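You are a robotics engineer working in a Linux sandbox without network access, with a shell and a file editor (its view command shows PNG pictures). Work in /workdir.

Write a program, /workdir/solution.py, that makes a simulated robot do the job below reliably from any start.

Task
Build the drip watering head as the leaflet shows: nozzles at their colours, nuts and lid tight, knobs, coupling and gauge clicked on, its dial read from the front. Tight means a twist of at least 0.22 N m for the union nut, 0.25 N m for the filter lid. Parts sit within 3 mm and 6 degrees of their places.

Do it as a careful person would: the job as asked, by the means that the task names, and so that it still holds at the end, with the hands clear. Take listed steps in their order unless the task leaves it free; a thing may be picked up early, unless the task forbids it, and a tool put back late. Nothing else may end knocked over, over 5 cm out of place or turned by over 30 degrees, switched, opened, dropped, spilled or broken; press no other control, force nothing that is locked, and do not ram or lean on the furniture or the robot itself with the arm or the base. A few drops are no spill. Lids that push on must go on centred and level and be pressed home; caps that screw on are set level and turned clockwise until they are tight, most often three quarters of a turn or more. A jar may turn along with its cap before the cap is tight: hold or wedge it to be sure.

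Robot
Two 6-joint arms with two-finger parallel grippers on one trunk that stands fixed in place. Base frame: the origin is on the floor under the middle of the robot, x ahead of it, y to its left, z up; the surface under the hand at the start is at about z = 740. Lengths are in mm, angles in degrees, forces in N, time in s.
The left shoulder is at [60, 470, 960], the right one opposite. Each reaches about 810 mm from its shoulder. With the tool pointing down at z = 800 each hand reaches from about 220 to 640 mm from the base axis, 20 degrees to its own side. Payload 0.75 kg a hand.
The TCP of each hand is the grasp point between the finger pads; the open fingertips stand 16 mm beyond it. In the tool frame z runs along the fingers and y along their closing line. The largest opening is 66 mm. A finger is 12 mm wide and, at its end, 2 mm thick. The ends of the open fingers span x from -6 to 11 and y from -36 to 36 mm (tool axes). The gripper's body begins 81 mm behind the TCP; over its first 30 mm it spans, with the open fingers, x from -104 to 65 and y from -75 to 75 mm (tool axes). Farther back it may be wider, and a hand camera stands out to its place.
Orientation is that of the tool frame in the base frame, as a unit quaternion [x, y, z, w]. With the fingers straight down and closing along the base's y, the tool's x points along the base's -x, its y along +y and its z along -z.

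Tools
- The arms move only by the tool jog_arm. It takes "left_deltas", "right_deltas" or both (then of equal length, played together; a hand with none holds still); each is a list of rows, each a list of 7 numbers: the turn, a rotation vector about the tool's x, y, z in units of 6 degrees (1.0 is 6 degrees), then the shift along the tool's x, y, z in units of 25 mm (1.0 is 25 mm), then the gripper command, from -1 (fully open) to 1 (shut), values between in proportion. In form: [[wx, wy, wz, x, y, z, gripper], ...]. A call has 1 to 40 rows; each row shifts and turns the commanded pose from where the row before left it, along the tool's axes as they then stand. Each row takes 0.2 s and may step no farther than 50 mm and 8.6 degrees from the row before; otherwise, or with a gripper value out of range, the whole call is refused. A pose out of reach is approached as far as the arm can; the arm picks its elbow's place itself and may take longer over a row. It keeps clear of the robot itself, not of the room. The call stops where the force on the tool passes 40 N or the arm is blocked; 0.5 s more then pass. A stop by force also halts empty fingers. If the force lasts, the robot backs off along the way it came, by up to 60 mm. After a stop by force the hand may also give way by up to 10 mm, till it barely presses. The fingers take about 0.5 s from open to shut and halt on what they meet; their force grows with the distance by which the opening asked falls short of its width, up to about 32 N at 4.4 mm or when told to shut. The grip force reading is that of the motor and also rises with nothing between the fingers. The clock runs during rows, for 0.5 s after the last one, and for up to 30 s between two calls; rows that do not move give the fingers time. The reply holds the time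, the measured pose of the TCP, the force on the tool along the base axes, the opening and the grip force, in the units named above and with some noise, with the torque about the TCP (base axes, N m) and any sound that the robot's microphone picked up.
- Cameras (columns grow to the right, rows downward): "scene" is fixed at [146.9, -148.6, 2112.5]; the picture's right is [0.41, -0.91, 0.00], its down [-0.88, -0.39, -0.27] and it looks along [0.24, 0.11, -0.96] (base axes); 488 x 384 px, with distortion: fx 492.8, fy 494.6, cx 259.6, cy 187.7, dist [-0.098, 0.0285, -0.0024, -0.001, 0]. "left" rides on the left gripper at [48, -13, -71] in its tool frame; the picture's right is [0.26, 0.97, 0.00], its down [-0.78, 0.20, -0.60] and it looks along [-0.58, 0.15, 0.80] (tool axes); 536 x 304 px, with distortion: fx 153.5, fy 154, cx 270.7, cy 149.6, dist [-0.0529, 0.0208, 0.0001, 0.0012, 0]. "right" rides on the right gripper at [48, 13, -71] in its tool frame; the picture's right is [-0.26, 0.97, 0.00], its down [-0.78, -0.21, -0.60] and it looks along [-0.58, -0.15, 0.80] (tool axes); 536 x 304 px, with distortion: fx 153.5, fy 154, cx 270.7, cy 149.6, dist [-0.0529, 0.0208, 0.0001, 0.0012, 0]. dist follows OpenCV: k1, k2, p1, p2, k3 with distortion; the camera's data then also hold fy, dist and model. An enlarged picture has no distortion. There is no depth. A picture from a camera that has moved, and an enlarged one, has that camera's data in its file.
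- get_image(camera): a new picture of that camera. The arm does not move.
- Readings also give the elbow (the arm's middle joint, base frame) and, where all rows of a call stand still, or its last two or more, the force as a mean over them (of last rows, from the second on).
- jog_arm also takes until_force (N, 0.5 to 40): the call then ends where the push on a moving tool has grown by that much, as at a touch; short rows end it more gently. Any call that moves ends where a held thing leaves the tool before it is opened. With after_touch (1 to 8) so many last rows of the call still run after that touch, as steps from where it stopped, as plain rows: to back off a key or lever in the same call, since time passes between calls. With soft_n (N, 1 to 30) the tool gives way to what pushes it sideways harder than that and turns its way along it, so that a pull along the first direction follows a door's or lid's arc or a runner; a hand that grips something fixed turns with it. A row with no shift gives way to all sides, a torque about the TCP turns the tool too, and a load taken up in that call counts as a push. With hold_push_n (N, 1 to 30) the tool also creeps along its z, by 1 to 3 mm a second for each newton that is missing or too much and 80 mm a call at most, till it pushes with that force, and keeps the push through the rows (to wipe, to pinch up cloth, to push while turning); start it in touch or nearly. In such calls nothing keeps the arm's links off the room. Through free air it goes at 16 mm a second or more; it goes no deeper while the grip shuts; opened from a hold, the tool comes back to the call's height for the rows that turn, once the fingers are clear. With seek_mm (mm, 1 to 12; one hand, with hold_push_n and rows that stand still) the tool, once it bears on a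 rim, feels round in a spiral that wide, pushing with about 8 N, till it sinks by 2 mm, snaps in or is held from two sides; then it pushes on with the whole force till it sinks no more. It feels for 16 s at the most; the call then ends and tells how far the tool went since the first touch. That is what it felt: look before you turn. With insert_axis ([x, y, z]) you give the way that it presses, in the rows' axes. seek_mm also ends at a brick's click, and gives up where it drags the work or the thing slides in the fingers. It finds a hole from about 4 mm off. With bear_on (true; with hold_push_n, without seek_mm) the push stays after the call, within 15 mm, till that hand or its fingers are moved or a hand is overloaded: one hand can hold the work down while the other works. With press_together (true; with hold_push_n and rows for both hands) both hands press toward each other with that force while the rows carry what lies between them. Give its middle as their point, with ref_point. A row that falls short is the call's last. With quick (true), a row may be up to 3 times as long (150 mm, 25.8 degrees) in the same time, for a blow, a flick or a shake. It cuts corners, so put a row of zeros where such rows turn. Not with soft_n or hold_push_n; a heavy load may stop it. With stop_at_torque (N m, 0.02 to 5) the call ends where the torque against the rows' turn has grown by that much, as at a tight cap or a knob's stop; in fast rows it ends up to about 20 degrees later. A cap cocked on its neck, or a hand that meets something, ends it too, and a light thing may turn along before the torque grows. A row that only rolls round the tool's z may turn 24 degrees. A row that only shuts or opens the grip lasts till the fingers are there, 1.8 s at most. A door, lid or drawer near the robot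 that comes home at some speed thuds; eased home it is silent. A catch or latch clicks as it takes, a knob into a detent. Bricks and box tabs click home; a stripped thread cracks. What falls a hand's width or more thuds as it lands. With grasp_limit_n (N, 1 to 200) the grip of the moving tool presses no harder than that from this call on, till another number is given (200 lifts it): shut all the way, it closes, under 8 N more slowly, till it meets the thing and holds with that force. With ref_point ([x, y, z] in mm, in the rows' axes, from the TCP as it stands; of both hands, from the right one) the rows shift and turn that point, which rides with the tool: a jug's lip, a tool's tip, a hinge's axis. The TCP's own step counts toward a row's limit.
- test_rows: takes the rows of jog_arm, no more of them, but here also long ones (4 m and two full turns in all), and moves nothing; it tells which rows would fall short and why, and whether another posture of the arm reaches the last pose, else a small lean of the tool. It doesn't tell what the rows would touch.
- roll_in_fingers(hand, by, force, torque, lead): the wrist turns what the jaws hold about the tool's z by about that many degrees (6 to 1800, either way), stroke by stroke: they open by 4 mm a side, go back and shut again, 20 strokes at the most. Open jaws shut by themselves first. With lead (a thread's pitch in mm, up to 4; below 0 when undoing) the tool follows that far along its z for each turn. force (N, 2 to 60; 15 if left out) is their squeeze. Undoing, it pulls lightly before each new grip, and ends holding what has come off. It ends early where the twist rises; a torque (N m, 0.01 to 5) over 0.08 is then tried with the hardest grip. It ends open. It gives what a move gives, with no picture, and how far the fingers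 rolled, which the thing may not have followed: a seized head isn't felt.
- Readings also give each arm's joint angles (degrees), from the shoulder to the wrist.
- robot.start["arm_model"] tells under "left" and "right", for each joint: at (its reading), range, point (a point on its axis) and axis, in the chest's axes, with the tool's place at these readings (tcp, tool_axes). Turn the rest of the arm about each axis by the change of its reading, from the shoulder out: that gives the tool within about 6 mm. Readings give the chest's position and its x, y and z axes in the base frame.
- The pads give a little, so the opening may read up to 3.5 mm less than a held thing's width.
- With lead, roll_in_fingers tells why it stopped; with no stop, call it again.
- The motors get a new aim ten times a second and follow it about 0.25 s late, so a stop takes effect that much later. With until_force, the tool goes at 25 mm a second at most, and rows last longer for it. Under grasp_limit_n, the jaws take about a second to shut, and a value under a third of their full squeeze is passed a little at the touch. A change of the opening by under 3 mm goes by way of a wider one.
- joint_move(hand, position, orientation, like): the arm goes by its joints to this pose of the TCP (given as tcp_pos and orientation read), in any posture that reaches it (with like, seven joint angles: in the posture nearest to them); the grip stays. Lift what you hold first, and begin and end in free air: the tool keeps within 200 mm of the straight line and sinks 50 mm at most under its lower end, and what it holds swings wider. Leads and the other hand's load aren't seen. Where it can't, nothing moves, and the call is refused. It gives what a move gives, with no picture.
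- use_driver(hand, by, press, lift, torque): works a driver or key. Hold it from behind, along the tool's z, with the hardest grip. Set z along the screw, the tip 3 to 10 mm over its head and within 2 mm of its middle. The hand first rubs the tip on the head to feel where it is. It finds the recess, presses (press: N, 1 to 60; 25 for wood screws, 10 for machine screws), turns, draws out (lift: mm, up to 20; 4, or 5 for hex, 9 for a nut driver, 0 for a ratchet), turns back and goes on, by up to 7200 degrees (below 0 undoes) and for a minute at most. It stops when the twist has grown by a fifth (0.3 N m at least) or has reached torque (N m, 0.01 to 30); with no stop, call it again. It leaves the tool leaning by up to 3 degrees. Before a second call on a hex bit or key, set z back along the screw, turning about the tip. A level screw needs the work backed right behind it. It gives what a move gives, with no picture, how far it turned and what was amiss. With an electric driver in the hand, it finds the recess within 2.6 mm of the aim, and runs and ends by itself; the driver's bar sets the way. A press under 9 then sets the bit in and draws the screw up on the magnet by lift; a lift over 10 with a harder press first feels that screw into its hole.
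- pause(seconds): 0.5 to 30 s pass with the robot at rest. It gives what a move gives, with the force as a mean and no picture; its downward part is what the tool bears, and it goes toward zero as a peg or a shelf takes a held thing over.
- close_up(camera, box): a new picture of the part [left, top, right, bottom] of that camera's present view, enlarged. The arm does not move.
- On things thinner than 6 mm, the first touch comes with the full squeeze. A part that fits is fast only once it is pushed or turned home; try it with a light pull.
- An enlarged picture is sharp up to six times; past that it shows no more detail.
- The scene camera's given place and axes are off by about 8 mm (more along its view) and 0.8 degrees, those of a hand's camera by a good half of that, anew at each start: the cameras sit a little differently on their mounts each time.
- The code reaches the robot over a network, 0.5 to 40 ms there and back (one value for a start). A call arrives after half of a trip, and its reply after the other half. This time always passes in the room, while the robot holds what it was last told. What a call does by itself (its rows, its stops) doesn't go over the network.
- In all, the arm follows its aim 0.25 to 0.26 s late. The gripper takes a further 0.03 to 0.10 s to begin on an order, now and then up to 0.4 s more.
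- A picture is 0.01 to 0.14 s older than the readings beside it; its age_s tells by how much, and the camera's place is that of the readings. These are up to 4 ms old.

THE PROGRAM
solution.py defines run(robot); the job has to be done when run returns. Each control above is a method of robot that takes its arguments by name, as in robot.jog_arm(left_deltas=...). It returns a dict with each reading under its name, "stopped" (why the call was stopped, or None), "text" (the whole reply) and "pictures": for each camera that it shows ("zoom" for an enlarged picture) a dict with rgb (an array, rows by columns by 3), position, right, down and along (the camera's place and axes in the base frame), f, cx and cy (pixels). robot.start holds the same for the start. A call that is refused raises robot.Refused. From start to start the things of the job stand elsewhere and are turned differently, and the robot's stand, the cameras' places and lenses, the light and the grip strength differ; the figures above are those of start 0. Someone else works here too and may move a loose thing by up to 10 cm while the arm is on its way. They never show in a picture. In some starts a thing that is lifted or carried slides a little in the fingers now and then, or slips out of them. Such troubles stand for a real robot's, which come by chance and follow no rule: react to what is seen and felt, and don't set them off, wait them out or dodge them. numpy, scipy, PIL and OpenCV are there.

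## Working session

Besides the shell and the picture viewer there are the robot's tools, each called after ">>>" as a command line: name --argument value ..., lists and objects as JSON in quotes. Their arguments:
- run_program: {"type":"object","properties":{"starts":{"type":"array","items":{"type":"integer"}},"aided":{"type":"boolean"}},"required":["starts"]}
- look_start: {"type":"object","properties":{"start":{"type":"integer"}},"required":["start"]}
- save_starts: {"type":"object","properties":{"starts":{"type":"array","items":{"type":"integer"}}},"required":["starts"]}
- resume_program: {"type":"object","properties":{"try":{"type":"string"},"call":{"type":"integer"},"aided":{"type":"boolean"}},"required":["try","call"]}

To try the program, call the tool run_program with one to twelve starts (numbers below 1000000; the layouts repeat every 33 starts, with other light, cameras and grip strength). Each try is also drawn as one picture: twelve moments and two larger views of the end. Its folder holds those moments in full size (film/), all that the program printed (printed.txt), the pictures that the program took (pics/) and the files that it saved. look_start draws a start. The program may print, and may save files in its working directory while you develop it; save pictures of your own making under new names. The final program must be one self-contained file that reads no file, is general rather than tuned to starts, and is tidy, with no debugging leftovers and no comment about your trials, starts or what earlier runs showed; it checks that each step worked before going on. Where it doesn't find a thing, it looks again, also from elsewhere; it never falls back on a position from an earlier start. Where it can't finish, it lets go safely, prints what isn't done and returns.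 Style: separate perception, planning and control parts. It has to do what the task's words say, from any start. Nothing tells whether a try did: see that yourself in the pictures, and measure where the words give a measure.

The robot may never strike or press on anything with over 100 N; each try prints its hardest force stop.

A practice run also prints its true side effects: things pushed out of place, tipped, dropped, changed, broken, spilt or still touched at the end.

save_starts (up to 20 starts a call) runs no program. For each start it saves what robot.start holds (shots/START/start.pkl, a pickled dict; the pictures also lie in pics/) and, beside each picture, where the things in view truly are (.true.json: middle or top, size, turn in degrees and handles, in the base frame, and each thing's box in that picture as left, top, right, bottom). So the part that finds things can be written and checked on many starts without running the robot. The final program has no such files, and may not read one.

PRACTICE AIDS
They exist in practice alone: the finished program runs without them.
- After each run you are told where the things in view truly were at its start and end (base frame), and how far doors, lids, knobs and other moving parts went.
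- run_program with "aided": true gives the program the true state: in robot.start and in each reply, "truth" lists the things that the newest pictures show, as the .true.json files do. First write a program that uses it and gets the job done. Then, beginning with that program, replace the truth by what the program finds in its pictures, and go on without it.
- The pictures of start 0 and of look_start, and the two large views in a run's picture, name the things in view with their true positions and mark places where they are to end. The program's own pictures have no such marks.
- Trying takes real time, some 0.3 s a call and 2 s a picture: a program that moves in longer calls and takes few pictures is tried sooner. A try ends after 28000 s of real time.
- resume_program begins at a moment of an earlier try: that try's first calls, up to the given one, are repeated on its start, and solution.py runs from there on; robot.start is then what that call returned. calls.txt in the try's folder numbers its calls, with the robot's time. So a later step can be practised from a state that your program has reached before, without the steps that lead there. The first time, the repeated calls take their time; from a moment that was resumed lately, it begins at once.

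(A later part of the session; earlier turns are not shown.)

```bash
cd /workdir; cat src/70_lookout.py src/37_fallen.py
```

```text
# ======================================================================================
# Control: taking the cameras where they are needed
# ======================================================================================

def around(centre, radius, below, above):
    return np.vstack([circle(radius, z, 8) for z in (-below, above)]) + centre


class Lookout:
    """Keeps the bench and the calibration up to date."""

    def __init__(self, body, bench):
        self.body, self.bench, self.calibration = body, bench, body.calibration
        self.votes = np.zeros((3, 3))

    def arm_for(self, point, favourite=None):
        """The arm that is nearer to a point, unless the favourite is about as near."""
        return min(self.body.arms.values(), key=lambda arm: length(point - arm.chain.shoulder) - 110 * (arm is favourite))

    def go_and_look(self, arm, target, distance, width, pitch=0, turn=0):
        """A view of the given half width of a target, from a distance; None if the arm cannot give one."""
        goal = viewpoint(arm.chain, self.calibration.mount(arm.hand), target, distance, pitch, turn)
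        if goal is None:
            return None
        self.body.travel({arm: goal}, Room(self.bench))
        return arm.look(target + np.outer((-width, width), arm.camera[:3, 0]), border=0)

    def obstacles(self, arm, without=None):
        return np.vstack([self.bench.solids(without)] + ([arm.held.solids] if arm.load else []))

    # --- The plate --------------------------------------------------------------------

    def take_plate(self, arm, view, fit, fresh):
        """Takes in a sighting of the plate; `fresh` if it may have moved since the last one."""
        if fresh:
            self.bench.plate = Mark(*fit.pose[:2, 3], TABLE, heading(fit.pose[:, 0]))
        seen = inverse(view.camera) @ fit.pose
        self.calibration.add_sighting(arm.hand, arm.angles, self.bench.plate, seen)
        return arm.camera @ seen

    def see_plate(self, arm, view, fresh=False):
        """The plate's pose as a close view shows it."""
        others = self.obstacles(arm)
        fit = fit_plate(view, self.bench.plate.pose, 2.5, others)
        if fit.score < 0.68:
            wider = [fit_plate(view, self.bench.plate.pose, reach, others) for reach in (5, 25)]
            fit = max([fit] + [fit_plate(view, trial.pose, 2.5, others) for trial in wider], key=lambda fit: fit.score)
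        if fit.score < 0.55 or fit.points < 60:
            raise Trouble("the plate is not seen where it was")
        jump = length(carry(fit.pose, PLATE_CORNERS) - carry(self.bench.plate.pose, PLATE_CORNERS)).min()
        return self.take_plate(arm, view, fit, fresh or jump > 4)

    def locate_plate(self):
        """Looks for the plate where it was, and then all over the table."""
        known = self.bench.plate
        targets = [(known.x, known.y)] if known else []
        targets += [(470, 20), (580, 20), (340, 20), (470, 180), (470, -150), (300, 180), (300, -150)]
        for turn, (x, y) in itertools.product((0, 30), targets):
            target = np.array([x, y, TABLE + 25])
            arm = self.arm_for(target)
            view, others = self.go_and_look(arm, target, 440, 310, 10, turn), self.obstacles(arm)
            if view is None:
                continue
            fits = [find_plate(view, others)] + ([fit_plate(view, known.pose, 40, others)] if known else [])
            fit = max(fits, key=lambda fit: fit.score)
            if fit.score > 0.72 and fit.points > 150:
                self.bench.plate = Mark(*fit.pose[:2, 3], TABLE, heading(fit.pose[:, 0]))
                return
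        raise Trouble("the plate is not to be found")

    def sight_plate(self, arm, views):
        """Looks at the whole plate from several sides, which teaches the arm where it is; gives how many views were good."""
        balances = []
        for distance, pitch, turn in views:
            view = self.go_and_look(arm, self.bench.plate.pose[:3, 3] + 30 * UP, distance, 240, pitch, turn)
            if view is None:
                continue
            fit = fit_plate(view, self.bench.plate.pose, 50, self.obstacles(arm))
            fit = fit_plate(view, fit.pose, 2.5, self.obstacles(arm))
            if fit.score > 0.72:
                self.votes += label_votes(view, fit.pose)
                self.take_plate(arm, view, fit, fresh=False)
                balances.append(white_balance(view, fit.pose, self.obstacles(arm)))
        if len(balances) > 1:
            arm.gains = np.median(balances, axis=0)
        return len(balances)

    def see_mount(self, arm):
        """Finds a camera on its hand; where the fingertips stand out badly, also against other backgrounds."""
        given, trials = self.calibration.given_mounts[arm.hand], []
        for ahead in (0, 80, 160):
            if ahead:
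                arm.move(shifted(parking(arm.chain), (ahead, 0, 0)))
            trials.append(find_mount(arm.picture([170, 80, 370, 200]), given, arm.gap))
            if trials[-1][1] > 0.88:
                break
        self.calibration.mounts[arm.hand], _ = max(trials, key=lambda trial: trial[1])

    def calibrate(self):
        """Finds each camera on its hand, and each arm's errors."""
        for arm in self.body.arms.values():
            self.see_mount(arm)
        self.locate_plate()
        for arm in self.body.arms.values():
            if self.sight_plate(arm, [(380, 25, 0), (300, 20, -30), (280, 30, 25), (260, 12, 0)]) < 3:
                raise Trouble(f"the {arm.hand} camera does not show the plate well")

    def label_colours(self):
        orders = itertools.permutations(range(3))
        return [list(NOZZLES)[k] for k in max(orders, key=lambda order: self.votes[range(3), order].sum())]

    # --- The loose parts --------------------------------------------------------------

    def take_parts(self, view):
        """Takes in the parts that a view shows; of two in one place the better seen one stays."""
        bench = self.bench
        found = find_parts(view, KINDS, [carry(bench.plate.pose, PLATE_HULL)] + [part.hull for part in bench.mounted()])
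        old = [part for part in bench.loose
               if not view.shows(part.hull).all() or colour_share(view, part.kind, part.pose) > 0.1]
        bench.loose = []
        for part in sorted(old + found, key=lambda part: -part.score):
            apart = (length((part.centre - other.centre)[:2]) > max(0.8 * (part.kind.radius + other.kind.radius), 20)
                     for other in bench.loose)
            if all(apart) and part.centre[0] < bench.back + 60:
                bench.loose.append(part)

    def sweep(self, near, distance, width, margin, pitch, turn, others=NO_SOLIDS):
        """Views that cover the table, outward from a place, and overlap by a margin. One side is finished first."""
        cells, arm = lattice((220, 730, 18), (-570, 570, 39), (BOARD + 10, BOARD + 10, 1)), None
        other_side = (cells[:, 1] * np.sign(near[1]) < -60) & (abs(near[1]) > 150)
        cells = cells[np.argsort(length((cells - near)[:, :2]) + 400 * other_side)]
        while len(cells):
            target = cells[(abs(cells - cells[0])[:, :2] < (0.52 * width, 0.88 * width)).all(1)].mean(0) / 2 + cells[0] / 2
            arm, covered = self.arm_for(target, arm), length(cells - cells[0]) < 40
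            view = self.go_and_look(arm, target, distance, width, pitch, turn - 0.5 * heading(target - arm.chain.shoulder))
            if view is not None:
                covered |= np.all([view.shows(cells, others=others)]
                                  + [view.shows(cells + offset) for offset in around(0, margin, 10, 30)], axis=0)
                yield view
            cells = cells[~covered]

    def search(self, near, views, kind=None):
        """Looks over the table till all the parts needed, or those of one kind, are known."""
        def wanting():
            return kind in self.bench.missing() if kind else self.bench.missing()

        for part in self.bench.loose:
            part.score = min(part.score, 0.7)
        for pitch, turn in ((5, 0), (20, 35)):
            for view in itertools.islice(self.sweep(near, 360, 250, 42, pitch, turn), views if wanting() else 0):
                self.take_parts(view)
                if not wanting():
                    return

    def clutter(self, view, kind):
        """Sets a view right by what it shows of the plate, and tells its edges from those of the known things."""
        plate = self.bench.plate.pose
        fit = fit_plate(view, plate, 4, self.bench.solids())
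        if fit.score > 0.65 and fit.points > 80:
            view.camera, view.tool = (plate @ inverse(fit.pose) @ at for at in (view.camera, view.tool))
        return Clutter(view, kind, self.bench)

    def search_fallen(self, near, views, kind):
        """Looks for a part in any attitude, also on the plate, and makes sure of it from a second side."""
        solids, margin = PLATE.solids(self.bench.plate.pose), max(kind.radius, kind.height / 2)
        for view in itertools.islice(self.sweep(near, 230, 125, margin, 5, 0, solids), views):
            first = self.clutter(view, kind)
            for candidate, side in itertools.product(first.candidates()[:2], (1, -1)):
                target = view.on_level(first.pixel(candidate), TABLE + 25)
                seconds = (self.go_and_look(self.arm_for(target), target, 190, 100, 15, side * turn) for turn in (70, 40, 20))
                second = next(filter(None, seconds), None)
                fit = first.confirm(candidate, self.clutter(second, kind)) if second else Fit(candidate)
                if fit.score > (0.68 if kind.colour == "grey" else 0.56):      # the plate is grey too
                    self.bench.loose.append(Part(kind, self.bench.grounded(Part(kind, fit.pose))))
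                    return

    def see_part(self, arm, part, reach):
        """Brings a part's pose up to date from where the hand stands; tells whether it was found."""
        view = arm.look(around(part.centre, part.kind.radius + reach, *[part.kind.height / 2] * 2))
        fit = fit_resting(view, part, reach, np.vstack([self.obstacles(arm, part), PLATE.solids(self.bench.plate.pose)]))
        if fit.score > 0.5:
            part.pose, part.score = fit.pose, max(part.score, fit.score)
            self.see_dial(view, part, part.pose)
        return fit.score > 0.5

    def see_held(self, arm, sure=True):
        """Brings the hold up to date; `sure` if the part has been seen in it before."""
        view = arm.look(around(arm.held.centre, arm.load.kind.radius + 6, *[arm.load.kind.height / 2 + 4] * 2))
        fit = fit_held(view, arm.load, sure)
        if fit.score < 0.4:
            raise Trouble(f"the {arm.load.kind.name} is not seen between the fingers")
        arm.load.pose = inverse(view.tool) @ fit.pose
        self.see_dial(view, arm.load, fit.pose)

    @staticmethod
    def see_dial(view, part, at):
        if part.kind is GAUGE and at[2, 2] > 0.7:
            dial, match = read_dial(view, at)
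            part.dial = dial if match > 0.35 else part.dial

    # --- The parts on the plate -------------------------------------------------------

    def seat_views(self, seat, arm):
        """Views of a seat, each with the plate's pose in it: from where the arm stands, if one is given, and from elsewhere."""
        for pitch, turn in [(None, None)] * bool(arm) + [(0, 0), (10, 35), (10, -35)]:
            middle = self.bench.place(seat, seat.height + seat.kind.height / 2)
            if pitch is not None:
                arm = self.arm_for(middle, arm)
                goal = viewpoint(arm.chain, self.calibration.mount(arm.hand), middle, 150, pitch, turn)
                if goal is None:
                    continue
                self.body.travel({arm: goal}, Room(self.bench))
            view = arm.look(around(middle, 50, 25, seat.kind.height / 2 + 5))
            plate = self.see_plate(arm, view)
            view.camera = arm.camera
            yield view, plate

    def see_seated(self, seat, arm=None):
        """Tells whether a part is on its seat. If not, the seat counts as empty and the part as loose or as missing."""
        fits = []
        for view, plate in self.seat_views(seat, arm):
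            fits.append(fit_seated(view, seat, plate, self.bench.solids(seat)))
            there, flat = judge_seat(view, seat, plate, fits[-1])
            if there:
                if seat.fastening == "none":
                    seat.fast, seat.done = flat, seat.done and flat
                if seat.kind is GASKET:
                    seat.high_side = heading((inverse(plate) @ fits[-1].pose)[2])
                return True
        best = max(fits, key=lambda fit: fit.score, default=Fit(None))
        if best.score > WELL_SEEN and not seat.turned:
            self.bench.loose.append(Part(seat.kind, best.pose, best.score))
        self.bench.last_seen[seat.kind] = self.bench.place(seat, BOARD)
        seat.empty()
        return False


# ======================================================================================
# Perception: a part that has fallen
# ======================================================================================

def any_attitude(kind):
    """Turns that cover all the ways in which a part may come to lie among other things."""
    step, last = np.degrees(7 / max(kind.radius, kind.height / 2)), 90 if kind.reversible else 180
    for tilt in np.linspace(0, last, round(90 / step) * last // 90 + 1):
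        for yaw in np.linspace(0, 360, max(1, round(360 / step * np.sin(np.radians(tilt)))), endpoint=False):
            yield rot(UP * yaw) @ rot((0, tilt, 0))


class Clutter:
    """A view in which only those edges count that have a part's colour and belong to no known thing."""

    def __init__(self, view, kind, bench):
        self.view, self.kind, self.edges = view, kind, copy.copy(edges_of(view, kind))
        self.solids = np.vstack([bench.solids(), PLATE.solids(bench.plate.pose)])
        known = filled(view, [silhouette(view, hull) for hull in bench.patches(kind.colour)], grown=4) | finger_mask(view)
        heeded = cv2.dilate(colour_mask(view, kind.colour).astype(np.uint8), np.ones((7, 7))) & ~known
        for pixel in view.outline(PLATE, bench.plate.pose, spacing=2)[1]:
            cv2.circle(heeded, pixel.round().astype(int), 2, 0, -1)
        self.edges.heeded, self.edges.maps = heeded.astype(np.float32), {}

    def guesses(self, centres, reach):
        """Poses within a reach of the centres, the likeliest first."""
        shape, middle = self.kind.shape, self.kind.middle
        slid = [slide(self.edges, shape, pose(centre - turn @ middle, turn), reach, 1.3)
                for centre in centres for turn in any_attitude(self.kind)]
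        slid = sorted(slid, key=lambda guess: -guess[1])[:80]
        return [at for at, score in sorted(slid, key=lambda guess: -guess[1] * len(self.view.outline(shape, guess[0])[0]) ** 0.5)]

    def fit(self, start, eye, spread, capture):
        """Fits the part's outline; the spread is given across and along the ray from an eye."""
        view, kind = self.view, self.kind
        axes = rot(turn_onto(-UP, unit(start[:3, 3] - eye)))
        fit = fit_edges(self.edges, kind.shape, start, spread, capture, self.solids, worth=25, axes=axes)
        fit.score *= min(1, colour_share(view, kind, fit.pose, self.solids) / 0.6)
        fit.score *= min(1, fit.points / (0.6 * len(view.outline(kind.shape, fit.pose)[0]) + 1))
        return fit

    def pixel(self, at):
        return self.view.pixels(carry(at, self.kind.middle))

    def apart(self, poses, most):
        """The poses, of which so many at most are kept for each place in the picture."""
        kept = []
        for at in poses:
            near = 0.7 * self.kind.radius * self.view.scale(at[:3, 3])
            if sum(length(self.pixel(at) - self.pixel(other)) < near for other in kept) < most:
                kept.append(at)
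        return kept

    def candidates(self):
        """The poses in which the part may be lying in this view, the likeliest first."""
        pixels = lattice((0.2, 0.8, 3), (0.28, 0.72, 2)) * self.view.size
        guesses = self.guesses(np.vstack([self.view.on_level(pixels, TABLE + z) for z in (15, 42)]), 45)
        fits = [self.fit(at, self.view.eye, [6, 6, 12, 15, 15, 15], 3) for at in self.apart(guesses, 5)[:20]]
        whole = [fit for fit in fits if fit.score > 0.45 and self.view.shows(carry(fit.pose, self.kind.hull)).all()]
        return self.apart([fit.pose for fit in sorted(whole, key=lambda fit: -fit.evidence)], 1)

    def fit_both(self, at, second):
        """Fits the part in this view and a second one, each telling how far along the other's ray it lies."""
        for one, other, capture in ((second, self, 4), (self, second, 2.5), (second, self, 1.2)):
            there = one.fit(at, other.view.eye, [1.5, 1.5, 10, 8, 8, 8], capture)
            at = there.pose
        here, kind = self.fit(at, second.view.eye, [0.6, 0.6, 0.6, 1, 1, 1], 0.8), self.kind
        inner = carry(at, kind.middle + (kind.hull - kind.middle) * (1 if kind is GASKET else 0.7))
        buried = hidden_by(self.solids, at[:3, 3] + 2000 * UP, inner, -2) | (inner[:, 2] < TABLE - 5)
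        return Fit(at, np.sqrt(here.score * there.score) * (buried.mean() < 0.15), here.points + there.points)

    def confirm(self, candidate, second):
        """The pose near a candidate's ray that best fits both views. Some parts look much the same either way up."""
        middle, turn = self.kind.middle, candidate[:3, :3]
        centres = [self.view.on_level(self.pixel(candidate), TABLE + z) for z in range(5, 80, 14)]
        starts = second.guesses(centres, 7)[:8] + [pose(centre - turn @ middle, turn) for centre in centres]
        best = max((self.fit_both(at, second) for at in starts), key=lambda fit: fit.evidence)
        flipped = best.pose @ pose(2 * middle, rot((180, 0, 0)))
        ways = [[one.fit(at, one.view.eye, [0.01] * 6, 0.8) for one in (self, second)] for at in (best.pose, flipped)]
        kept, turned = (sum(fit.points * (fit.score - 0.36) for fit in way) for way in ways)
        if flipped[2, 2] > 0 if self.kind.reversible else turned > kept:
            best.pose = flipped
        return best
```

```bash
cd /workdir; cat src/60_control.py src/40_calibration.py
```

```text
# ======================================================================================
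# Control
# ======================================================================================

class Stopped(Trouble):
    """The robot ended a move by itself."""


class Arm:
    """Moves one hand to true poses, allowing for the give and the friction of its joints."""

    SCATTER = np.array([0.08, 0.15, 0.15, 0.12, 0.12, 0.15])    # degrees by which a small step may miss
    REVERSAL = np.array([0.4, 4.0, 1.5, 0.4, 0.4, 0.4])         # how much worse it is where it turns back
    STIFFNESS = np.array([0.75, 4.6, 4.0, 0.18, 0.65, 0.18])    # N m per degree

    def __init__(self, body, hand):
        self.body, self.hand, self.chain = body, hand, body.calibration.arms[hand]
        self.lens = body.robot.start["pictures"][hand]
        self.grip, self.load, self.load_gap = -1.0, None, 0.0      # the load is a part in the tool's frame
        self.gains = np.ones(3)         # the white balance of its camera
        self.read(body.robot.start)
        self.forget_command(adrift=False)

    def read(self, reply):
        """Takes the readings; the pose is told more finely than the joint angles, so both are used."""
        angles = np.array(reply[self.hand + "_joint angles"])[Kinematics.JOINTS]
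        tool, jacobian = self.chain.jacobian(angles)
        noise = np.array([0.1] * 3 + [0.06] * 3)
        jacobian, miss = jacobian / noise[:, None], twist_between(tool, read_pose(reply, self.hand)) / noise
        self.angles = angles + np.linalg.solve(jacobian.T @ jacobian + np.eye(6) / 0.04 ** 2, jacobian.T @ miss)
        self.gap, self.force = reply[self.hand + "_finger_gap"], length(reply[self.hand + "_wrist_force"])

    def forget_command(self, adrift=True):
        """After a stop the command is only known to lie near the readings."""
        self.command, self.lead, self.way, self.adrift = self.angles.copy(), np.zeros(6), np.zeros(6), adrift

    @property
    def true_angles(self):
        return self.angles + self.body.calibration.joint_errors(self.hand, self.angles)

    @property
    def tool(self):
        return self.chain.forward(self.true_angles)

    @property
    def camera(self):
        return self.tool @ self.body.calibration.mount(self.hand)

    @property
    def held(self):
        return self.load.carried(self.tool)

    @property
    def holding(self):
        return self.load is not None and self.gap > max(self.load_gap - 6, 0.4 * self.load_gap)

    def trail(self, angles, way):
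        """How far the joints stay behind their command when they have last moved that way."""
        load = self.chain.weight_torques(angles)[1]
        friction = np.array([0.13, 0.17 + 0.08 * load, 0.28, 0.11, 0.18, 0.1])
        return way * friction + (0, 0.55 - 0.13 * load, 0, 0, 0, 0)

    def rows_to(self, command):
        """One row, or as many as it takes, to a command for the joints."""
        step = inverse(self.chain.forward(self.command)) @ self.chain.forward(command)
        turn = rotvec(step[:3, :3])
        if length(turn) > 8.4 or length(step[:3, 3]) > 49:
            return self.rows_to((self.command + command) / 2) + self.rows_to(command)
        self.command = command
        return [[*(turn / 6), *(step[:3, 3] / 25), self.grip]]

    def still(self, count):
        return [[0.0] * 6 + [self.grip]] * count

    def rows_through(self, postures, give=0):
        """Rows that take the joints through true angles."""
        rows, last = [], self.angles
        for true in postures:
            angles = self.body.calibration.read_angles(self.hand, true)
            self.way = np.where(abs(angles - last) > 0.015, np.sign(angles - last), self.way)
            rows += self.rows_to(angles + self.lead + self.trail(angles, self.way) + give)
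            last = angles
        return rows

    def posture(self, goal):
        angles = self.chain.backward(goal)
        if angles is None:
            raise Trouble(f"the {self.hand} hand cannot reach {goal[:3, 3].round()}")
        return angles

    def way_through(self, corners, pace):
        """Postures through the given ones, about `pace` mm apart, with a soft start and end."""
        corners = np.array([self.true_angles, *corners])
        tools = [self.chain.forward(angles) for angles in corners]
        steps = [max(length(twist_between(a, b)[:3]) / pace, 1e-6) for a, b in zip(tools, tools[1:])]
        marks = np.r_[0, np.cumsum(np.maximum(steps, np.abs(np.diff(corners, axis=0)).max(1) / 7))]
        count = int(marks[-1]) + 1 + 2 * (marks[-1] > 0.3)
        speeds = np.minimum(np.minimum(np.arange(count) + 1.5, count - np.arange(count) - 0.3), 3)
        if speeds.max() * marks[-1] > 1.15 * speeds.sum():
            speeds = np.insert(speeds, count // 2, speeds.max())
        stops = np.cumsum(speeds) / speeds.sum() * marks[-1]
        return np.column_stack([np.interp(stops, marks, joint) for joint in corners.T])

    def straight(self, goals):
        """Postures on straight lines through the goals."""
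        corners, postures = [self.tool, *goals], []
        for a, b in zip(corners, corners[1:]):
            twist = twist_between(a, b)
            count = int(max(length(twist[:3]) / 15, length(twist[3:]) / 5)) + 1
            postures += [self.posture(moved(a, twist * k / count)) for k in range(1, count + 1)]
        return postures

    def relax(self):
        """Rows that take the strain off the shoulder and the elbow, which would otherwise creep on."""
        way = self.way * (1, 0, 0, 1, 1, 1)
        command = self.command + self.trail(self.angles, way) - self.trail(self.angles, self.way)
        self.way = way
        return self.still(1) + self.rows_to(command)

    def learn_lead(self, share):
        """Beyond its trail, a joint that has just moved shows the lead that it needs, or after a stop where its command is."""
        excess = self.command - self.angles - self.trail(self.angles, self.way) - self.lead
        if self.adrift:
            self.command, self.adrift = self.command - excess, False
        else:
            self.lead += share * excess

    def move(self, *goals, pace=30.0, rest=True):
        self.body.move({self: self.straight(goals)}, pace, rest)

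    def nudge(self, goal, point, slack):
        """One small step of those joints that help to bring a point of the tool to its place in the goal.

        `slack` is the twist by which it may miss. Returns False where no step is worth making.
        """
        tool, jacobian = self.chain.jacobian(self.true_angles, point)
        jacobian = jacobian / np.array(slack)[:, None]
        miss = twist_between(tool @ pose(point), goal @ pose(point)) / slack
        risk = ((jacobian * self.SCATTER) ** 2).sum(0)
        best, step = miss @ miss - 1, None
        for use in itertools.product((0, 1), repeat=6):
            part = jacobian * use
            trial = np.linalg.solve(part.T @ part + np.eye(6) * 1e-3, part.T @ miss)
            cost = length(miss - part @ trial) ** 2 + risk @ (use * np.where(trial * self.way > 0, 0.3, self.REVERSAL))
            if cost < best:
                best, step = cost, trial
        if step is None:
            return False
        way = np.where(step != 0, np.sign(step), self.way)
        command = self.command + step + self.trail(self.angles, way) - self.trail(self.angles, self.way)
        self.way = way
        rows = self.rows_to(command - 0.4 * step) + self.rows_to(command)
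        self.body.play({self: rows + (self.relax() if step[1:3].any() else [])})
        self.learn_lead(0.4)
        return True

    def settle(self, goal, point=FINGERTIP, slack=(0.2, 0.2, 0.5, 0.5, 0.5, 1.0), tries=10):
        """Brings the tool to a pose near by; gives the twist that is left."""
        for _ in range(tries):
            if not self.nudge(goal, point, slack):
                break
        return twist_between(self.tool @ pose(point), goal @ pose(point))

    def creep(self, goal, push=0.0, point=FINGERTIP):
        """One slow move to a pose near by, where it may meet something; `push` is a further force downward."""
        step = self.posture(goal) - self.true_angles
        worthwhile = abs(step) > self.SCATTER
        self.way = self.way * worthwhile
        postures = self.way_through([self.true_angles + step * worthwhile], 4)
        self.body.play({self: self.rows_through(postures, self.give_for(-push * UP, point))})

    def sink(self, goal, point=FINGERTIP):
        """Lowers the tool into a pose without passing it, and presses little if something is in the way."""
        aim = 2.5
        for _ in range(4):
            above = carry(self.tool, point)[2] - carry(goal, point)[2]
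            if above < 0.5:
                break
            aim = aim if above > aim + 3 else max(min(0, aim - 0.7 * above), -1.5)
            self.creep(shifted(goal, UP * aim))

    def ease(self, push=0.0):
        """Rows that take all strain off the arm where it stands, but for a push downward."""
        self.way = np.zeros(6)
        command = self.angles + self.lead + self.trail(self.angles, self.way) + self.give_for(-push * UP, FINGERTIP)
        return self.rows_to((self.command + command) / 2) + self.rows_to(command)

    @property
    def rolled(self):
        """The last joint's angle, counted clockwise as seen from above."""
        return self.chain.sense * self.angles[5]

    @property
    def roll_lag(self):
        return self.chain.sense * self.command[5] - self.rolled

    def roll(self, by, step, **options):
        """Turns the last joint on; tells whether it went all the way."""
        count = max(1, int(np.ceil(abs(by) / step)))
        self.command = self.command + np.eye(6)[5] * self.chain.sense * by
        rows = [[0, 0, by / count / 6, 0, 0, 0, self.grip]] * count
        stopped = self.body.call("jog_arm", **{self.hand + "_deltas": rows}, **options)["stopped"]
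        if stopped:
            self.forget_command()
        return not stopped

    def give_for(self, force, point):
        """By how much the joints must be commanded on to push with a force at a point of the tool."""
        _, jacobian = self.chain.jacobian(self.true_angles, point)
        return np.degrees(jacobian[:3]).T @ force / 1000 / self.STIFFNESS

    def open_to(self, gap, **options):
        self.grip = float(np.clip(1 - gap / 33, -1, 1))
        return self.body.play({self: self.still(1)}, **options)

    def picture(self, box):
        box = [int(round(side)) for side in box]
        return self.body.robot.close_up(camera=self.hand, box=box)["pictures"]["zoom"]

    def look(self, points, border=6):
        """An enlarged view of the hand's camera that takes in the points."""
        camera, lens = self.camera, self.lens
        local = carry(inverse(camera), points)
        flat = (local[:, :2] / np.maximum(local[:, 2:], 1)).clip(-2, 2)
        r2, (k1, k2) = (flat ** 2).sum(1, keepdims=True).clip(max=4), lens["dist"][:2]
        pixels = flat * (1 + k1 * r2 + k2 * r2 ** 2) * lens["f"] + (lens["cx"], lens["cy"])
        size = np.array(lens["rgb"].shape[1::-1])
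        low, high = (pixels.min(0) - border).clip(0, size), (pixels.max(0) + border).clip(0, size)
        half = size / 2 * np.clip(((high - low) / size).max(), 1 / 6, 1)
        middle = ((low + high) / 2).clip(half, size - half)
        return View(self.picture([*(middle - half), *(middle + half)]), camera, self.tool, self.gap, self.gains)


class Body:
    """The robot: both arms and what is known of them."""

    def __init__(self, robot):
        self.robot, self.calibration = robot, Calibration(robot.start)
        self.arms = {hand: Arm(self, hand) for hand in HANDS}
        self.latched = False        # whether a catch was last heard to take, not to come off

    def call(self, name, **arguments):
        try:
            reply = getattr(self.robot, name)(**arguments)
        except self.robot.Refused as refusal:
            for arm in self.arms.values():
                arm.forget_command()
            raise Trouble(f"{name} was refused: {refusal}") from refusal
        for arm in self.arms.values():
            arm.read(reply)
        sounds = " ".join(line for line in reply["text"].split("\n") if line.startswith("heard"))
        for sound in re.findall("snap|click|pop", sounds):
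            self.latched = sound != "pop"
        return reply

    def play(self, rows, **options):
        """Plays rows for one arm or both; a stop is a trouble."""
        count = max(map(len, rows.values()))
        rows = {arm: some + arm.still(count - len(some)) for arm, some in rows.items()}
        for first in range(0, count, 40):
            deltas = {arm.hand + "_deltas": np.array(some[first:first + 40]).tolist() for arm, some in rows.items()}
            reply = self.call("jog_arm", **deltas, **options)
            if reply["stopped"]:
                for arm in rows:
                    arm.forget_command()
                raise Stopped(reply["stopped"])
        for arm in rows:
            if arm.load and not arm.holding:
                raise Trouble(f"the {arm.load.kind.name} slipped out of the hand")
        return reply

    def move(self, postures, pace=30.0, rest=True):
        """Moves one arm or both at once, each through its own postures."""
        self.play({arm: arm.rows_through(arm.way_through(some, pace)) + (arm.relax() if rest else [])
                   for arm, some in postures.items()})
        for arm in postures:
            arm.learn_lead(0.8)

    def travel(self, goals, room):
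        """Takes hands over all things into their poses; a hand with no goal goes out of the way first."""
        for arm in self.arms.values():
            if arm not in goals and length((arm.tool - parking(arm.chain))[:3, 3]) > 40:
                self.move({arm: self.way(arm, parking(arm.chain), room)})
        self.move({arm: self.way(arm, goal, room) for arm, goal in goals.items()},
                  pace=22 if any(arm.load for arm in goals) else 32)

    @staticmethod
    def way(arm, goal, room):
        skin = np.vstack([finger_skin(arm.gap)[::3], HAND_SKIN[::2]] + ([arm.load.hull] if arm.load else []))
        return room.way(arm.chain, arm.tool, goal, skin)

    def park(self, room):
        self.travel({arm: parking(arm.chain) for arm in self.arms.values()}, room)


# ======================================================================================
# Perception: where the hands, their cameras and the plate truly are
# ======================================================================================

def picture_pose(picture):
    axes = np.column_stack([picture["right"], picture["down"], picture["along"]])
    return pose(picture["position"], Rotation.from_matrix(axes).as_matrix())


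def read_pose(reply, hand):
    return pose(reply[hand + "_tcp_pos"], Rotation.from_quat(reply[hand + "_orientation"]).as_matrix())


@dataclass(eq=False)
class Mark:
    """A thing that stands still at a known height while it is looked at."""
    x: float
    y: float
    z: float
    yaw: float = 0.0

    @property
    def pose(self):
        return flat_pose(self.x, self.y, self.z, self.yaw)


class Calibration:
    """Learns from sightings of marks how far each arm lies from its readings.

    For each arm it keeps the joints' zero errors, their give under the arm's weight, and a turn of
    the camera about the fingertips.
    """

    SPREAD = np.array([2.0, 2.0, 2.0, 4.0, 2.5, 4.0] + [0.02, 0.15, 0.5, 0.7, 0.7, 0.02] + [0.35] * 3)
    NOISE = np.array([0.35] * 3 + [0.1] * 3)

    def __init__(self, start):
        chest = np.array(start["chest position"])
        self.arms = {h: Kinematics(start["arm_model"][h], chest) for h in HANDS}
        self.given_mounts = {h: inverse(read_pose(start, h)) @ picture_pose(start["pictures"][h]) for h in HANDS}
        self.mounts = dict(self.given_mounts)
        self.errors = {h: np.zeros(len(self.SPREAD)) for h in HANDS}
        self.sightings = {h: [] for h in HANDS}

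    def joint_errors(self, hand, angles):
        return self.errors[hand][:6] + self.errors[hand][6:12] * self.arms[hand].weight_torques(angles)

    def read_angles(self, hand, true):
        """The readings at which an arm's joints stand at true angles."""
        return true - self.joint_errors(hand, true - self.arms[hand].errors)

    def mount(self, hand):
        return moved(pose(FINGERTIP), np.r_[0, 0, 0, self.errors[hand][12:]]) @ pose(-FINGERTIP) @ self.mounts[hand]

    def add_sighting(self, hand, angles, mark, seen):
        """Takes in a mark's pose as the camera saw it. The first sightings and the latest ones are kept."""
        sightings = self.sightings[hand]
        sightings.append((angles, self.arms[hand].weight_torques(angles), mark, seen))
        if len(sightings) > 24:
            del sightings[10]
        for _ in range(4):
            if self.refine() < 0.2:
                break
        self.arms[hand].errors = self.joint_errors(hand, angles)

    def refine(self):
        """One step of robust least squares over all sightings; gives the step's size."""
        n = len(self.SPREAD)
        marks = list(dict.fromkeys(sighting[2] for hand in HANDS for sighting in self.sightings[hand]))
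        stiffness = np.r_[np.tile(self.SPREAD ** -2, 2), np.full(3 * len(marks), 1e-4)]
        normal = np.diag(stiffness)
        pull = -stiffness * np.r_[self.errors["left"], self.errors["right"], np.zeros(3 * len(marks))]
        for side, hand in enumerate(HANDS):
            errors, mount = self.errors[hand], self.mount(hand)
            for angles, torques, mark, seen in self.sightings[hand]:
                tool, joints = self.arms[hand].jacobian(angles + errors[:6] + errors[6:12] * torques, FINGERTIP)
                miss = twist_between(tool @ pose(FINGERTIP), mark.pose @ inverse(mount @ seen) @ pose(FINGERTIP)) / self.NOISE
                jacobian, first = np.zeros((6, len(stiffness))), n * side
                jacobian[:, first:first + 12] = np.c_[joints, joints * torques]
                jacobian[3:, first + 12:first + n] = tool[:3, :3]
                first = 2 * n + 3 * marks.index(mark)
                jacobian[:2, first:first + 2] = -np.eye(2)
                jacobian[:, first + 2] = -np.r_[np.radians(np.cross(UP, carry(tool, FINGERTIP) - mark.pose[:3, 3])), UP]
                jacobian /= self.NOISE[:, None]
                trust = max(0.02, 1 / (1 + miss @ miss / 25))
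                normal += trust * jacobian.T @ jacobian
                pull += trust * jacobian.T @ miss
        step = np.linalg.solve(normal, pull)
        for side, hand in enumerate(HANDS):
            self.errors[hand] += step[side * n:side * n + n]
        for mark, (x, y, yaw) in zip(marks, step[2 * n:].reshape(-1, 3)):
            mark.x, mark.y, mark.yaw = mark.x + x, mark.y + y, mark.yaw + yaw
        return np.abs(step[:2 * n]).max()


def find_mount(picture, mount, gap):
    """Where the camera sits on the hand, from its picture of the open fingertips."""
    shape, tips = finger_shape(gap), pose(turn=tool_turn(0))
    shape.lines = [(a - FINGERTIP, b - FINGERTIP) for a, b in shape.lines]
    view, fits = View(picture, tips @ pose(-FINGERTIP) @ mount), []
    for depth in np.arange(-20, 17, 2.5):
        start, _ = slide(view, shape, shifted(tips, depth * unit(view.eye)), 16, 0.8)
        fits.append(fit_edges(view, shape, start, [8, 8, 8, 0.4, 0.4, 0.4], 1.5, prior=tips, worth=40))
    best = max(fits, key=lambda fit: fit.score and fit.score * view.contrast(shape, fit.pose))
    return pose(FINGERTIP) @ inverse(best.pose) @ view.camera, best.score
```

```bash
cd /workdir; cat src/30_vision.py; cat dev/trace.py; cat build.sh
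```

```text
# ======================================================================================
# Perception: pictures
# ======================================================================================

NO_SOLIDS = np.zeros((0, 7))


def hidden_by(solids, eye, points, margin):
    """Which points lie behind one of the cylinders, each grown by the margin."""
    axis = solids[:, 3:6] - solids[:, :3]
    height, axis, origin, rays = length(axis), unit(axis), eye - solids[:, :3], points - eye
    level, climb = (origin * axis).sum(1), rays @ axis.T
    a = (rays ** 2).sum(1)[:, None] - climb ** 2 + 1e-9
    b = rays @ origin.T - climb * level
    c = (origin ** 2).sum(1) - level ** 2 - (solids[:, 6] + margin) ** 2
    root = np.sqrt(np.maximum(b * b - a * c, 0))
    climb = np.where(abs(climb) < 1e-6, 1e-6, climb)
    ends = (-margin - level) / climb, (height + margin - level) / climb
    enter, leave = np.maximum((-b - root) / a, np.minimum(*ends)), np.minimum((-b + root) / a, np.maximum(*ends))
    return ((enter < leave) & (enter < 1) & (leave > 0)).any(1)


class View:
    """An undistorted picture, with the pose of its camera and of the hand that carries it."""

    def __init__(self, picture, camera, tool=None, gap=0.0, gains=1.0):
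        self.rgb = picture["rgb"]
        self.size = np.array(self.rgb.shape[1::-1])
        self.focal, self.centre = picture["f"], np.array([picture["cx"], picture["cy"]])
        self.camera, self.tool, self.gap = camera, tool, gap
        self.smooth = cv2.GaussianBlur((self.rgb * gains).astype(np.float32), (0, 0), 0.9)
        self.grain = float(np.percentile(length(np.diff(self.smooth[::3], axis=1)), 30))
        self.heeded = np.ones(self.rgb.shape[:2], np.float32)       # the pixels whose edges count
        self.maps = {}

    @property
    def eye(self):
        return self.camera[:3, 3]

    def local(self, points):
        return (points - self.eye) @ self.camera[:3, :3]

    def pixels(self, points):
        local = self.local(points)
        return local[..., :2] / np.maximum(local[..., 2:], 1) * self.focal + self.centre

    def on_level(self, pixels, z):
        """Where the rays through the pixels meet a level plane."""
        flat = (pixels - self.centre) / self.focal
        rays = np.concatenate([flat, np.ones_like(flat[..., :1])], -1) @ self.camera[:3, :3].T
        return self.eye + rays * (z - self.eye[2]) / np.minimum(rays[..., 2:], -1e-3)

    def scale(self, point):
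        """Pixels per mm at a point."""
        return self.focal / max(self.local(point)[2], 30)

    def behind_fingers(self, points, margin=0.7):
        hidden = np.zeros(len(points), bool)
        if self.tool is None:
            return hidden
        local = carry(inverse(self.tool), np.vstack([self.eye, points]))
        for side, planes in itertools.product((-1, 1), FINGER_PLANES):
            outside = (local * (1, side, 1) - (0, self.gap / 2, 0)) @ planes[:, :3].T + planes[:, 3] - margin
            slope = outside[1:] - outside[0]
            crossing = -outside[0] / np.where(abs(slope) < 1e-9, 1e-9, slope)
            hidden |= np.where(slope < 0, crossing, 0).max(1) < np.where(slope >= 0, crossing, 1).min(1).clip(max=1)
        return hidden

    def shows(self, points, own=NO_SOLIDS, others=NO_SOLIDS):
        pixels = self.pixels(points)
        shown = (self.local(points)[:, 2] > 10) & (pixels > 3).all(1) & (pixels < self.size - 4).all(1)
        shown[shown] = ~hidden_by(own, self.eye, points[shown], -0.35)
        shown[shown] = ~(hidden_by(others, self.eye, points[shown], 0.7) | self.behind_fingers(points[shown]))
        return shown

    def outline(self, shape, at, others=NO_SOLIDS, spacing=5.0):
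        """The visible edge points of a shape (in its own frame), their pixels and their normals."""
        points, directions = shape.edges(carry(inverse(at), self.eye), spacing / self.scale(at[:3, 3]))
        shown = self.shows(carry(at, points), shape.solids(at), others)
        points, directions = points[shown], directions[shown]
        pixels = self.pixels(carry(at, points))
        along = unit(self.pixels(carry(at, points + 0.1 * directions)) - pixels)
        return points, pixels, along[:, ::-1] * (1, -1)

    def sample(self, pixels):
        pixels = pixels.astype(np.float32)
        return cv2.remap(self.smooth, pixels[..., 0], pixels[..., 1], cv2.INTER_LINEAR, borderMode=cv2.BORDER_REPLICATE)

    def contrast(self, shape, at):
        """How clearly the fainter parts of a shape's outline stand out."""
        _, pixels, normals = self.outline(shape, at)
        return np.percentile(length(self.sample(pixels[None] + 2 * normals) - self.sample(pixels[None] - 2 * normals)), 25)

    def edges_across(self, pixels, normals, reach):
        """Along each normal: the offsets of the picture's edges, and their strengths from 0 to 1."""
        offsets, along = np.arange(-reach - 2, reach + 3), normals[:, None, ::-1] * (1, -1)
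        line = pixels[:, None] + offsets[:, None] * normals[:, None]
        before, middle, after = (self.sample(line + k * along) for k in (-1.5, 0, 1.5))
        profile = (before + middle + after) / 3
        slope = length(profile[:, 2:] - profile[:, :-2]) / 2
        left, top, right = slope[:, :-2], slope[:, 1:-1], slope[:, 2:]
        crosswise = length(after - before)[:, 2:-2] / 3
        floor = 1.2 + 1.5 * self.grain
        heeded = cv2.remap(self.heeded, line[:, 2:-2].astype(np.float32), None, cv2.INTER_NEAREST) > 0
        peak = (top >= left) & (top > right) & (top > floor) & (top > 1.3 * crosswise) & heeded
        where = offsets[2:-2] + np.where(peak, 0.5 * (left - right) / np.minimum(left - 2 * top + right, -1e-6), 0)
        return where, np.where(peak, top / (top + 2 * floor), 0)

    def direction_maps(self, shrink):
        """How much each pixel of the shrunken picture looks like an edge of each of 8 directions."""
        if shrink not in self.maps:
            small, heeded = (cv2.resize(image, None, fx=1 / shrink, fy=1 / shrink, interpolation=cv2.INTER_AREA)
                             for image in (self.smooth, self.heeded))
            gx, gy = cv2.Sobel(small, -1, 1, 0) / 8, cv2.Sobel(small, -1, 0, 1) / 8
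            xx, xy, yy = (gx * gx).sum(2), (gx * gy).sum(2), (gy * gy).sum(2)
            strength = heeded * np.sqrt(xx + yy) / (np.sqrt(xx + yy) + 12)
            maps = []
            for a in np.arange(8) * np.pi / 8:
                share = (xx * np.cos(a) ** 2 + xy * np.sin(2 * a) + yy * np.sin(a) ** 2) / (xx + yy + 1e-3)
                maps.append(cv2.GaussianBlur((share ** 3 - 0.3) * strength, (0, 0), 0.8))
            self.maps[shrink] = np.array(maps, np.float32)
        return self.maps[shrink]


@dataclass
class Fit:
    pose: np.ndarray
    score: float = 0.0      # the share of the visible outline that lies on edges of the picture
    points: int = 0

    @property
    def evidence(self):
        """Tells a whole outline from one that explains only a piece of the thing."""
        return (self.score - 0.35) * np.sqrt(self.points)


def slide(view, shape, at, reach, grain, others=NO_SOLIDS):
    """Slides a shape level, by up to the reach, to where its outline fits best; gives the pose and a score."""
    scale = view.scale(at[:3, 3])
    shrink = int(max(1, round(grain * scale)))
    _, pixels, normals = view.outline(shape, at, others, spacing=2.5 * shrink)
    if len(pixels) < 8:
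        return at, 0.0
    span = int(reach * scale / shrink) + 1
    maps = np.pad(view.direction_maps(shrink), ((0, 0), (span, span + 1), (span, span + 1)))
    windows = np.lib.stride_tricks.sliding_window_view(maps, (2 * span + 1, 2 * span + 1), axis=(1, 2))
    cells = ((pixels + 0.5) / shrink).astype(int)
    bins = np.round(np.arctan2(normals[:, 1], normals[:, 0]) / np.pi * 8).astype(int) % 8
    scores = windows[bins, cells[:, 1], cells[:, 0]].mean(0)
    step = (np.array(np.unravel_index(scores.argmax(), scores.shape))[::-1] - span) * shrink
    here, there = view.on_level(np.array([pixels.mean(0), pixels.mean(0) + step]), at[2, 3] + 10)
    return shifted(at, there - here), float(scores.max())


def fit_edges(view, shape, start, spread, capture, others=NO_SOLIDS, prior=None, worth=15, axes=np.eye(3)):
    """Moves a shape till its outline lies on the picture's edges, which may be `capture` mm away.

    `spread` tells how far the pose may be from the prior one (by default the start), as a twist in the axes.
    `worth` is the number of independent measurements that the whole outline is good for.
    """
    at, prior = start, start if prior is None else prior
    scale, both = view.scale(start[:3, 3]), np.kron(np.eye(2), axes)
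    stiffness = both / np.square(spread) @ both.T
    fine = max(0.8, 0.15 * scale)
    rounds = int(np.log(max(capture * scale / fine, 1)) / np.log(1.5)) + 2
    for width in np.geomspace(max(capture * scale, fine), fine, rounds):
        points, pixels, normals = view.outline(shape, at, others)
        if len(points) < 10:
            return Fit(start)
        where, strength = view.edges_across(pixels, normals, int(2.5 * width) + 1)
        for _ in range(4):
            world = carry(at, points)
            offset = ((view.pixels(world) - pixels) * normals).sum(1)
            weights = strength * np.exp(-0.5 * ((where - offset[:, None]) / width) ** 2)
            total = weights.sum(1)
            error = (weights * where).sum(1) / (total + 1e-9) - offset
            trust = total / (total + 0.2) * min(1, worth / len(points)) / (0.5 * width) ** 2
            local = view.local(world)
            pull = np.c_[normals, -(normals * local[:, :2]).sum(1) / local[:, 2]] * view.focal / local[:, 2:]
            pull = pull @ view.camera[:3, :3].T
            jacobian = np.c_[pull, np.radians(np.cross(world - at[:3, 3], pull))]
            at = moved(at, np.linalg.solve(jacobian.T @ (jacobian * trust[:, None]) + stiffness,
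                                           jacobian.T @ (trust * error) + stiffness @ twist_between(at, prior)))
    near = (strength > 0) & (abs(where - offset[:, None]) < max(1.2, 0.35 * scale))
    return Fit(at, float(near.any(1).mean()), len(points))

# ---------------- tracing for development runs
import functools, traceback, sys
LOG=open('log.txt','w'); VIEWS=[]; ST=dict(t=0,calls=0,job=None,t0=time.time())
def say(*a): print('%6.1f'%ST['t'],*a,file=LOG,flush=True)
def keep(v,tag,*things,**k):
    im=np.ascontiguousarray(v.rgb[:,:,::-1])
    for shape,at,others in things: draw(v,shape,at,others,im,sc=1)
    VIEWS.append(dict(pack(v,tag=tag,things=[t[1:] for t in things],**k),png=cv2.imencode('.jpg',v.rgb,[1,97])[1])); cv2.imwrite('v%03d.jpg'%len(VIEWS),label(im,'%d %s'%(len(VIEWS),tag))); return 'v%d'%len(VIEWS)
def wrapm(cls,name,before=None,after=None):
    static=isinstance(cls.__dict__[name],staticmethod); f=getattr(cls,name)
    def g(*a,**k):
        if before: before(*a,**k)
        r=f(*a,**k)
        if after: after(r,*a,**k)
        return r
    setattr(cls,name,staticmethod(g) if static else g)
def wrapf(name,after):
    f=globals()[name]
    def g(*a,**k):
        r=f(*a,**k); after(r,*a,**k); return r
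    globals()[name]=g
def _called(r,s,name,**k):
    ST['t']=r['time_s']; ST['calls']+=1; ST['last']=r; h=[l for l in r['text'].split('\n') if l.startswith('heard')]
    if h or r['stopped']: say('   !',name,r['stopped'] or '',h)
wrapm(Body,'call',after=_called)
wrapm(Arm,'picture',before=lambda *a:ST.update(calls=ST['calls']+1))
def tilt(X): return angle_between(X[:3,2],UP)
wrapf('fit_resting',lambda f,v,p,reach,o:say('  part',p.kind.name,'%.2f'%f.score,'at',f.pose[:3,3].round(1),'tilt %.0f'%tilt(f.pose),'d',(f.pose-p.pose)[:3,3].round(1),keep(v,'%s %.2f'%(p.kind.name,f.score),(p.kind.shape,f.pose,o),kind=p.kind.name,start=p.pose)))
wrapf('fit_held',lambda f,v,l,sure:say('  held %.2f'%f.score,f.points,'change',twist_between(l.pose,inverse(v.tool)@f.pose).round(1),'gap',v.gap,keep(v,'held %.2f'%f.score,(l.kind.shape,f.pose,NO_SOLIDS),kind=l.kind.name,start=l.pose)))
wrapf('read_dial',lambda r,v,at:say('  dial %.0f q %.2f'%r))
wrapf('find_mount',lambda r,*a:say('mount %.2f'%r[1],r[0][:3,3]))
wrapf('find_plate',lambda f,v,o:say('find_plate %.2f'%f.score,f.points,f.pose[:3,3].round(),keep(v,'find %.2f'%f.score,(PLATE,f.pose,o))))
wrapf('find_parts',lambda r,v,k,i:say('find_parts',['%s %.2f %s%s'%(p.kind.name.split()[-1],p.score,p.centre.round().astype(int),'' if p.upright else 'L') for p in r],keep(v,'parts',*[(p.kind.shape,p.pose,NO_SOLIDS) for p in r])))
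wrapf('fit_plate',lambda f,v,g,reach,o:ST.update(pf=(f,v,g,o)))
wrapm(Clutter,'candidates',after=lambda r,s:say('  fallen?',s.kind.name,[x[:3,3].round().astype(int).tolist() for x in r],keep(s.view,'fallen?',*[(s.kind.shape,x,s.solids) for x in r[:2]])))
wrapm(Clutter,'confirm',after=lambda r,s,c,o:say('  FALLEN %.2f'%r.score,r.points,carry(r.pose,s.kind.middle).round(),'tilt %.0f'%tilt(r.pose),keep(o.view,'fallen %.2f'%r.score,(s.kind.shape,r.pose,s.solids),kind=s.kind.name)))
wrapm(Lookout,'take_plate',before=lambda s,arm,v,f,fresh:say('  plate %.2f'%f.score,f.points,'d',twist_between(s.bench.plate.pose,f.pose).round(1),'fresh'*bool(fresh),keep(v,'plate %.2f'%f.score,(PLATE,f.pose,s.obstacles(arm)))))
def desc(t): return '%s pitch %d cost %.1f to %s'%(t.hand,round(np.degrees(np.arctan2(inverse(t.hold)[0,2],-inverse(t.hold)[2,2]))),t.cost,t.target[:3,3].round())
wrapm(Hands,'approach',before=lambda s,p,t:say(' approach',p.kind.name,p.centre.round(),desc(t)))
wrapm(Hands,'put_down',before=lambda s,*a:say(' put_down'))
wrapm(Hands,'insert',before=lambda s,arm,seat,t:say(' insert',seat.x))
wrapm(Hands,'screw',before=lambda s,seat:say(' screw'),after=lambda r,s,seat:say(' turned %.0f'%seat.turned,seat.fast))
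wrapm(Hands,'press',before=lambda s,seat:(say(' PRESS',seat.high_side),ST.update(press=(s.bench,seat),steps=[])),after=lambda r,s,seat:(say(' pressed',seat.fast,' '.join(ST['steps'])),ST.update(press=None)))
wrapm(Lookout,'sight_plate',after=lambda r,s,arm,v:say('gains',arm.hand,arm.gains,r))
wrapm(Body,'travel',after=lambda r,s,goals,room:[say('  travel off',a.hand,twist_between(g,a.tool).round(1),a.lead.round(1)) for a,g in goals.items() if length((g-a.tool)[:3,3])>9])
wrapm(Hands,'drag',before=lambda s,sh:say(' drag',sh,s.bench.plate),after=lambda r,s,sh:say(' dragged',s.bench.plate))
wrapm(Body,'move',after=lambda r,s,p,*a,**k:len(p)==2 and k.get('rest') is False and say('   pull',[(x.tool[:3,3].round(),x.gap,ST['last'][x.hand+'_wrist_force']) for x in p]))
def _low(s,arm,seat,base): ST.update(base=base,steps=[])
def _lowered(r,s,arm,seat,base): say('  lower',r,' '.join(ST['steps']),*(['end',(inverse(base)@arm.held.pose)[:3,3].round(1),'tilt %.1f'%tilt(arm.held.pose)] if seat.kind in RINGS else [])); ST['base']=None
wrapm(Hands,'lower',_low,_lowered)
def _creep(r,s,goal,push=0,point=None):
    if ST.get('press'): b,seat=ST['press']; d=carry(inverse(b.plate.pose)@s.tool,FINGERTIP)-(seat.x,seat.y,0); ST['steps'].append('%.1f(%.1f,%.1f)F%d/%d'%(d[2],d[0],d[1],push,s.force))
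    if ST.get('base') is not None and s.load: d=(inverse(ST['base'])@s.held.pose)[:3,3]; ST['steps'].append('%.1f(%.1f,%.1f)%s'%(d[2],d[0],d[1],'F%d/%d'%(push,s.force) if push else ''))
wrapm(Arm,'creep',after=_creep)
wrapm(Arm,'sink',after=lambda r,s,goal,point=FINGERTIP:say('  sunk',twist_between(goal@pose(point),s.tool@pose(point)).round(1)))
wrapm(Arm,'settle',after=lambda r,*a,**k:length(r[:2])>.7 and say('  settle',r.round(1)))
wrapm(Arm,'roll',after=lambda r,s,by,step,**k:by>0 and say('   roll %.0f → %.1f lag %.2f Tz %.2f gap %.1f'%(by,s.rolled,s.roll_lag,ST['last'][s.hand+'_torque'][2],s.gap)))
wrapm(Arm,'open_to',after=lambda r,s,gap,**k:gap==0 and say('  closed',s.gap,r[s.hand+'_grasp_force']))
def _seated(r,v,seat,P,f):
    at=P@seat.at(seat.height); o=np.vstack([PLATE.solids(P)])
    say('  SEATED',*map(bool,r),'%.2f'%f.score,f.points,twist_between(at,f.pose)[:5].round(1),np.round([share_of(v,'red',carry(P@seat.at(seat.rim),circle(q,0,24))) for q in (6.5,12.3)],2) if seat.kind is SEAL else '',keep(v,'seated %.2f'%f.score,(seat.kind.shape,f.pose,o),kind=seat.kind.name,plate=P,seat=(seat.x,seat.y),start=at))
wrapf('judge_seat',_seated)
def truth(job,names=None):
    r=job.body.robot.get_image(camera='scene'); ST['calls']+=1
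    return [(t['name'],t['centre'],t['yaw'],t['tilt']) for t in r.get('truth',[]) if names is None or t['name'] in names]
def _fill(job,seat):
    say('=====',seat.kind.name,seat.x,'call',ST['calls'],'real %.0f'%(time.time()-ST['t0']))
    robot=job.body.robot; job.body.robot=None
    try: open('state%d.pkl'%ST['calls'],'wb').write(freeze(job))
    finally: job.body.robot=robot
import io
NAMED={id(v):('kind',i) for i,v in enumerate(KINDS)}; 
def freeze(job):
    class P(pickle.Pickler):
        def persistent_id(s,o): return NAMED.get(id(o)) or (('class',o.__name__) if isinstance(o,type) and globals().get(o.__name__) is o and o.__module__==Job.__module__ else None)
    f=io.BytesIO(); P(f,2).dump(job); return f.getvalue()
def thaw(path):
    class U(pickle.Unpickler):
        def persistent_load(s,k): return KINDS[k[1]] if k[0]=='kind' else globals()[k[1]]
    return U(open(path,'rb')).load()
wrapm(Job,'fill',before=_fill)
wrapm(Job,'get_ready',after=lambda r,j:say('READY',j.bench.plate,j.lookout.label_colours(),len(j.bench.loose),['%s %.2f %s'%(p.kind.name.split()[-1],p.score,p.centre.round().astype(int)) for p in j.bench.loose],j.bench.boards))
def _rec(job):
    say('RECOVER','call',ST['calls'],' '.join(ST['steps']) if ST.get('base') is not None else ''); ST['base']=ST['press']=None
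    for arm in job.body.arms.values():
        if arm.tool[2,3]<900: say('  ',arm.hand,arm.tool[:3,3].round(),arm.gap,keep(arm.look(around(carry(arm.tool,FINGERTIP),60,30,10)),'trouble'))
wrapm(Job,'recover',before=_rec)
_print=print
def print(*a,**k):
    if 'file' not in k:
        say('PRINT',*a)
        if len(a)>1 and isinstance(a[1],Exception) and not isinstance(a[1],Trouble): say('BUG',traceback.format_exc())
        if a and a[0]=='Trouble:' and 'plate' in str(a[1]) and 'pf' in ST: f,v,g,o=ST['pf']; say(keep(v,'lastplate %.2f'%f.score,(PLATE,f.pose,o),start=g))
    _print(*a,**k)
_run=run; RESUME=None
def run(robot):
    try:
        if RESUME:
            job=thaw(RESUME); job.body.robot=robot; job.build(); job.attempt(3,job.finish)
        else: _run(robot)
    except BaseException: say(traceback.format_exc()); raise
    finally: say('END calls',ST['calls'],'real %.0f'%(time.time()-ST['t0'])); pickle.dump(VIEWS,open('views.pkl','wb'))
#!/bin/bash
# ./build.sh -> clean solution; ./build.sh dev [files] -> traced one
cd /workdir; cat src/*.py dev/dbg.py > dev/L.py
if [ "$1" = dev ]; then shift; cat src/*.py dev/dbg.py dev/trace.py "$@" > solution.py; else cat src/*.py > solution.py; fi
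python3 -m py_compile solution.py && wc -l solution.py; python3 -m pyflakes solution.py 2>/dev/null | head
```

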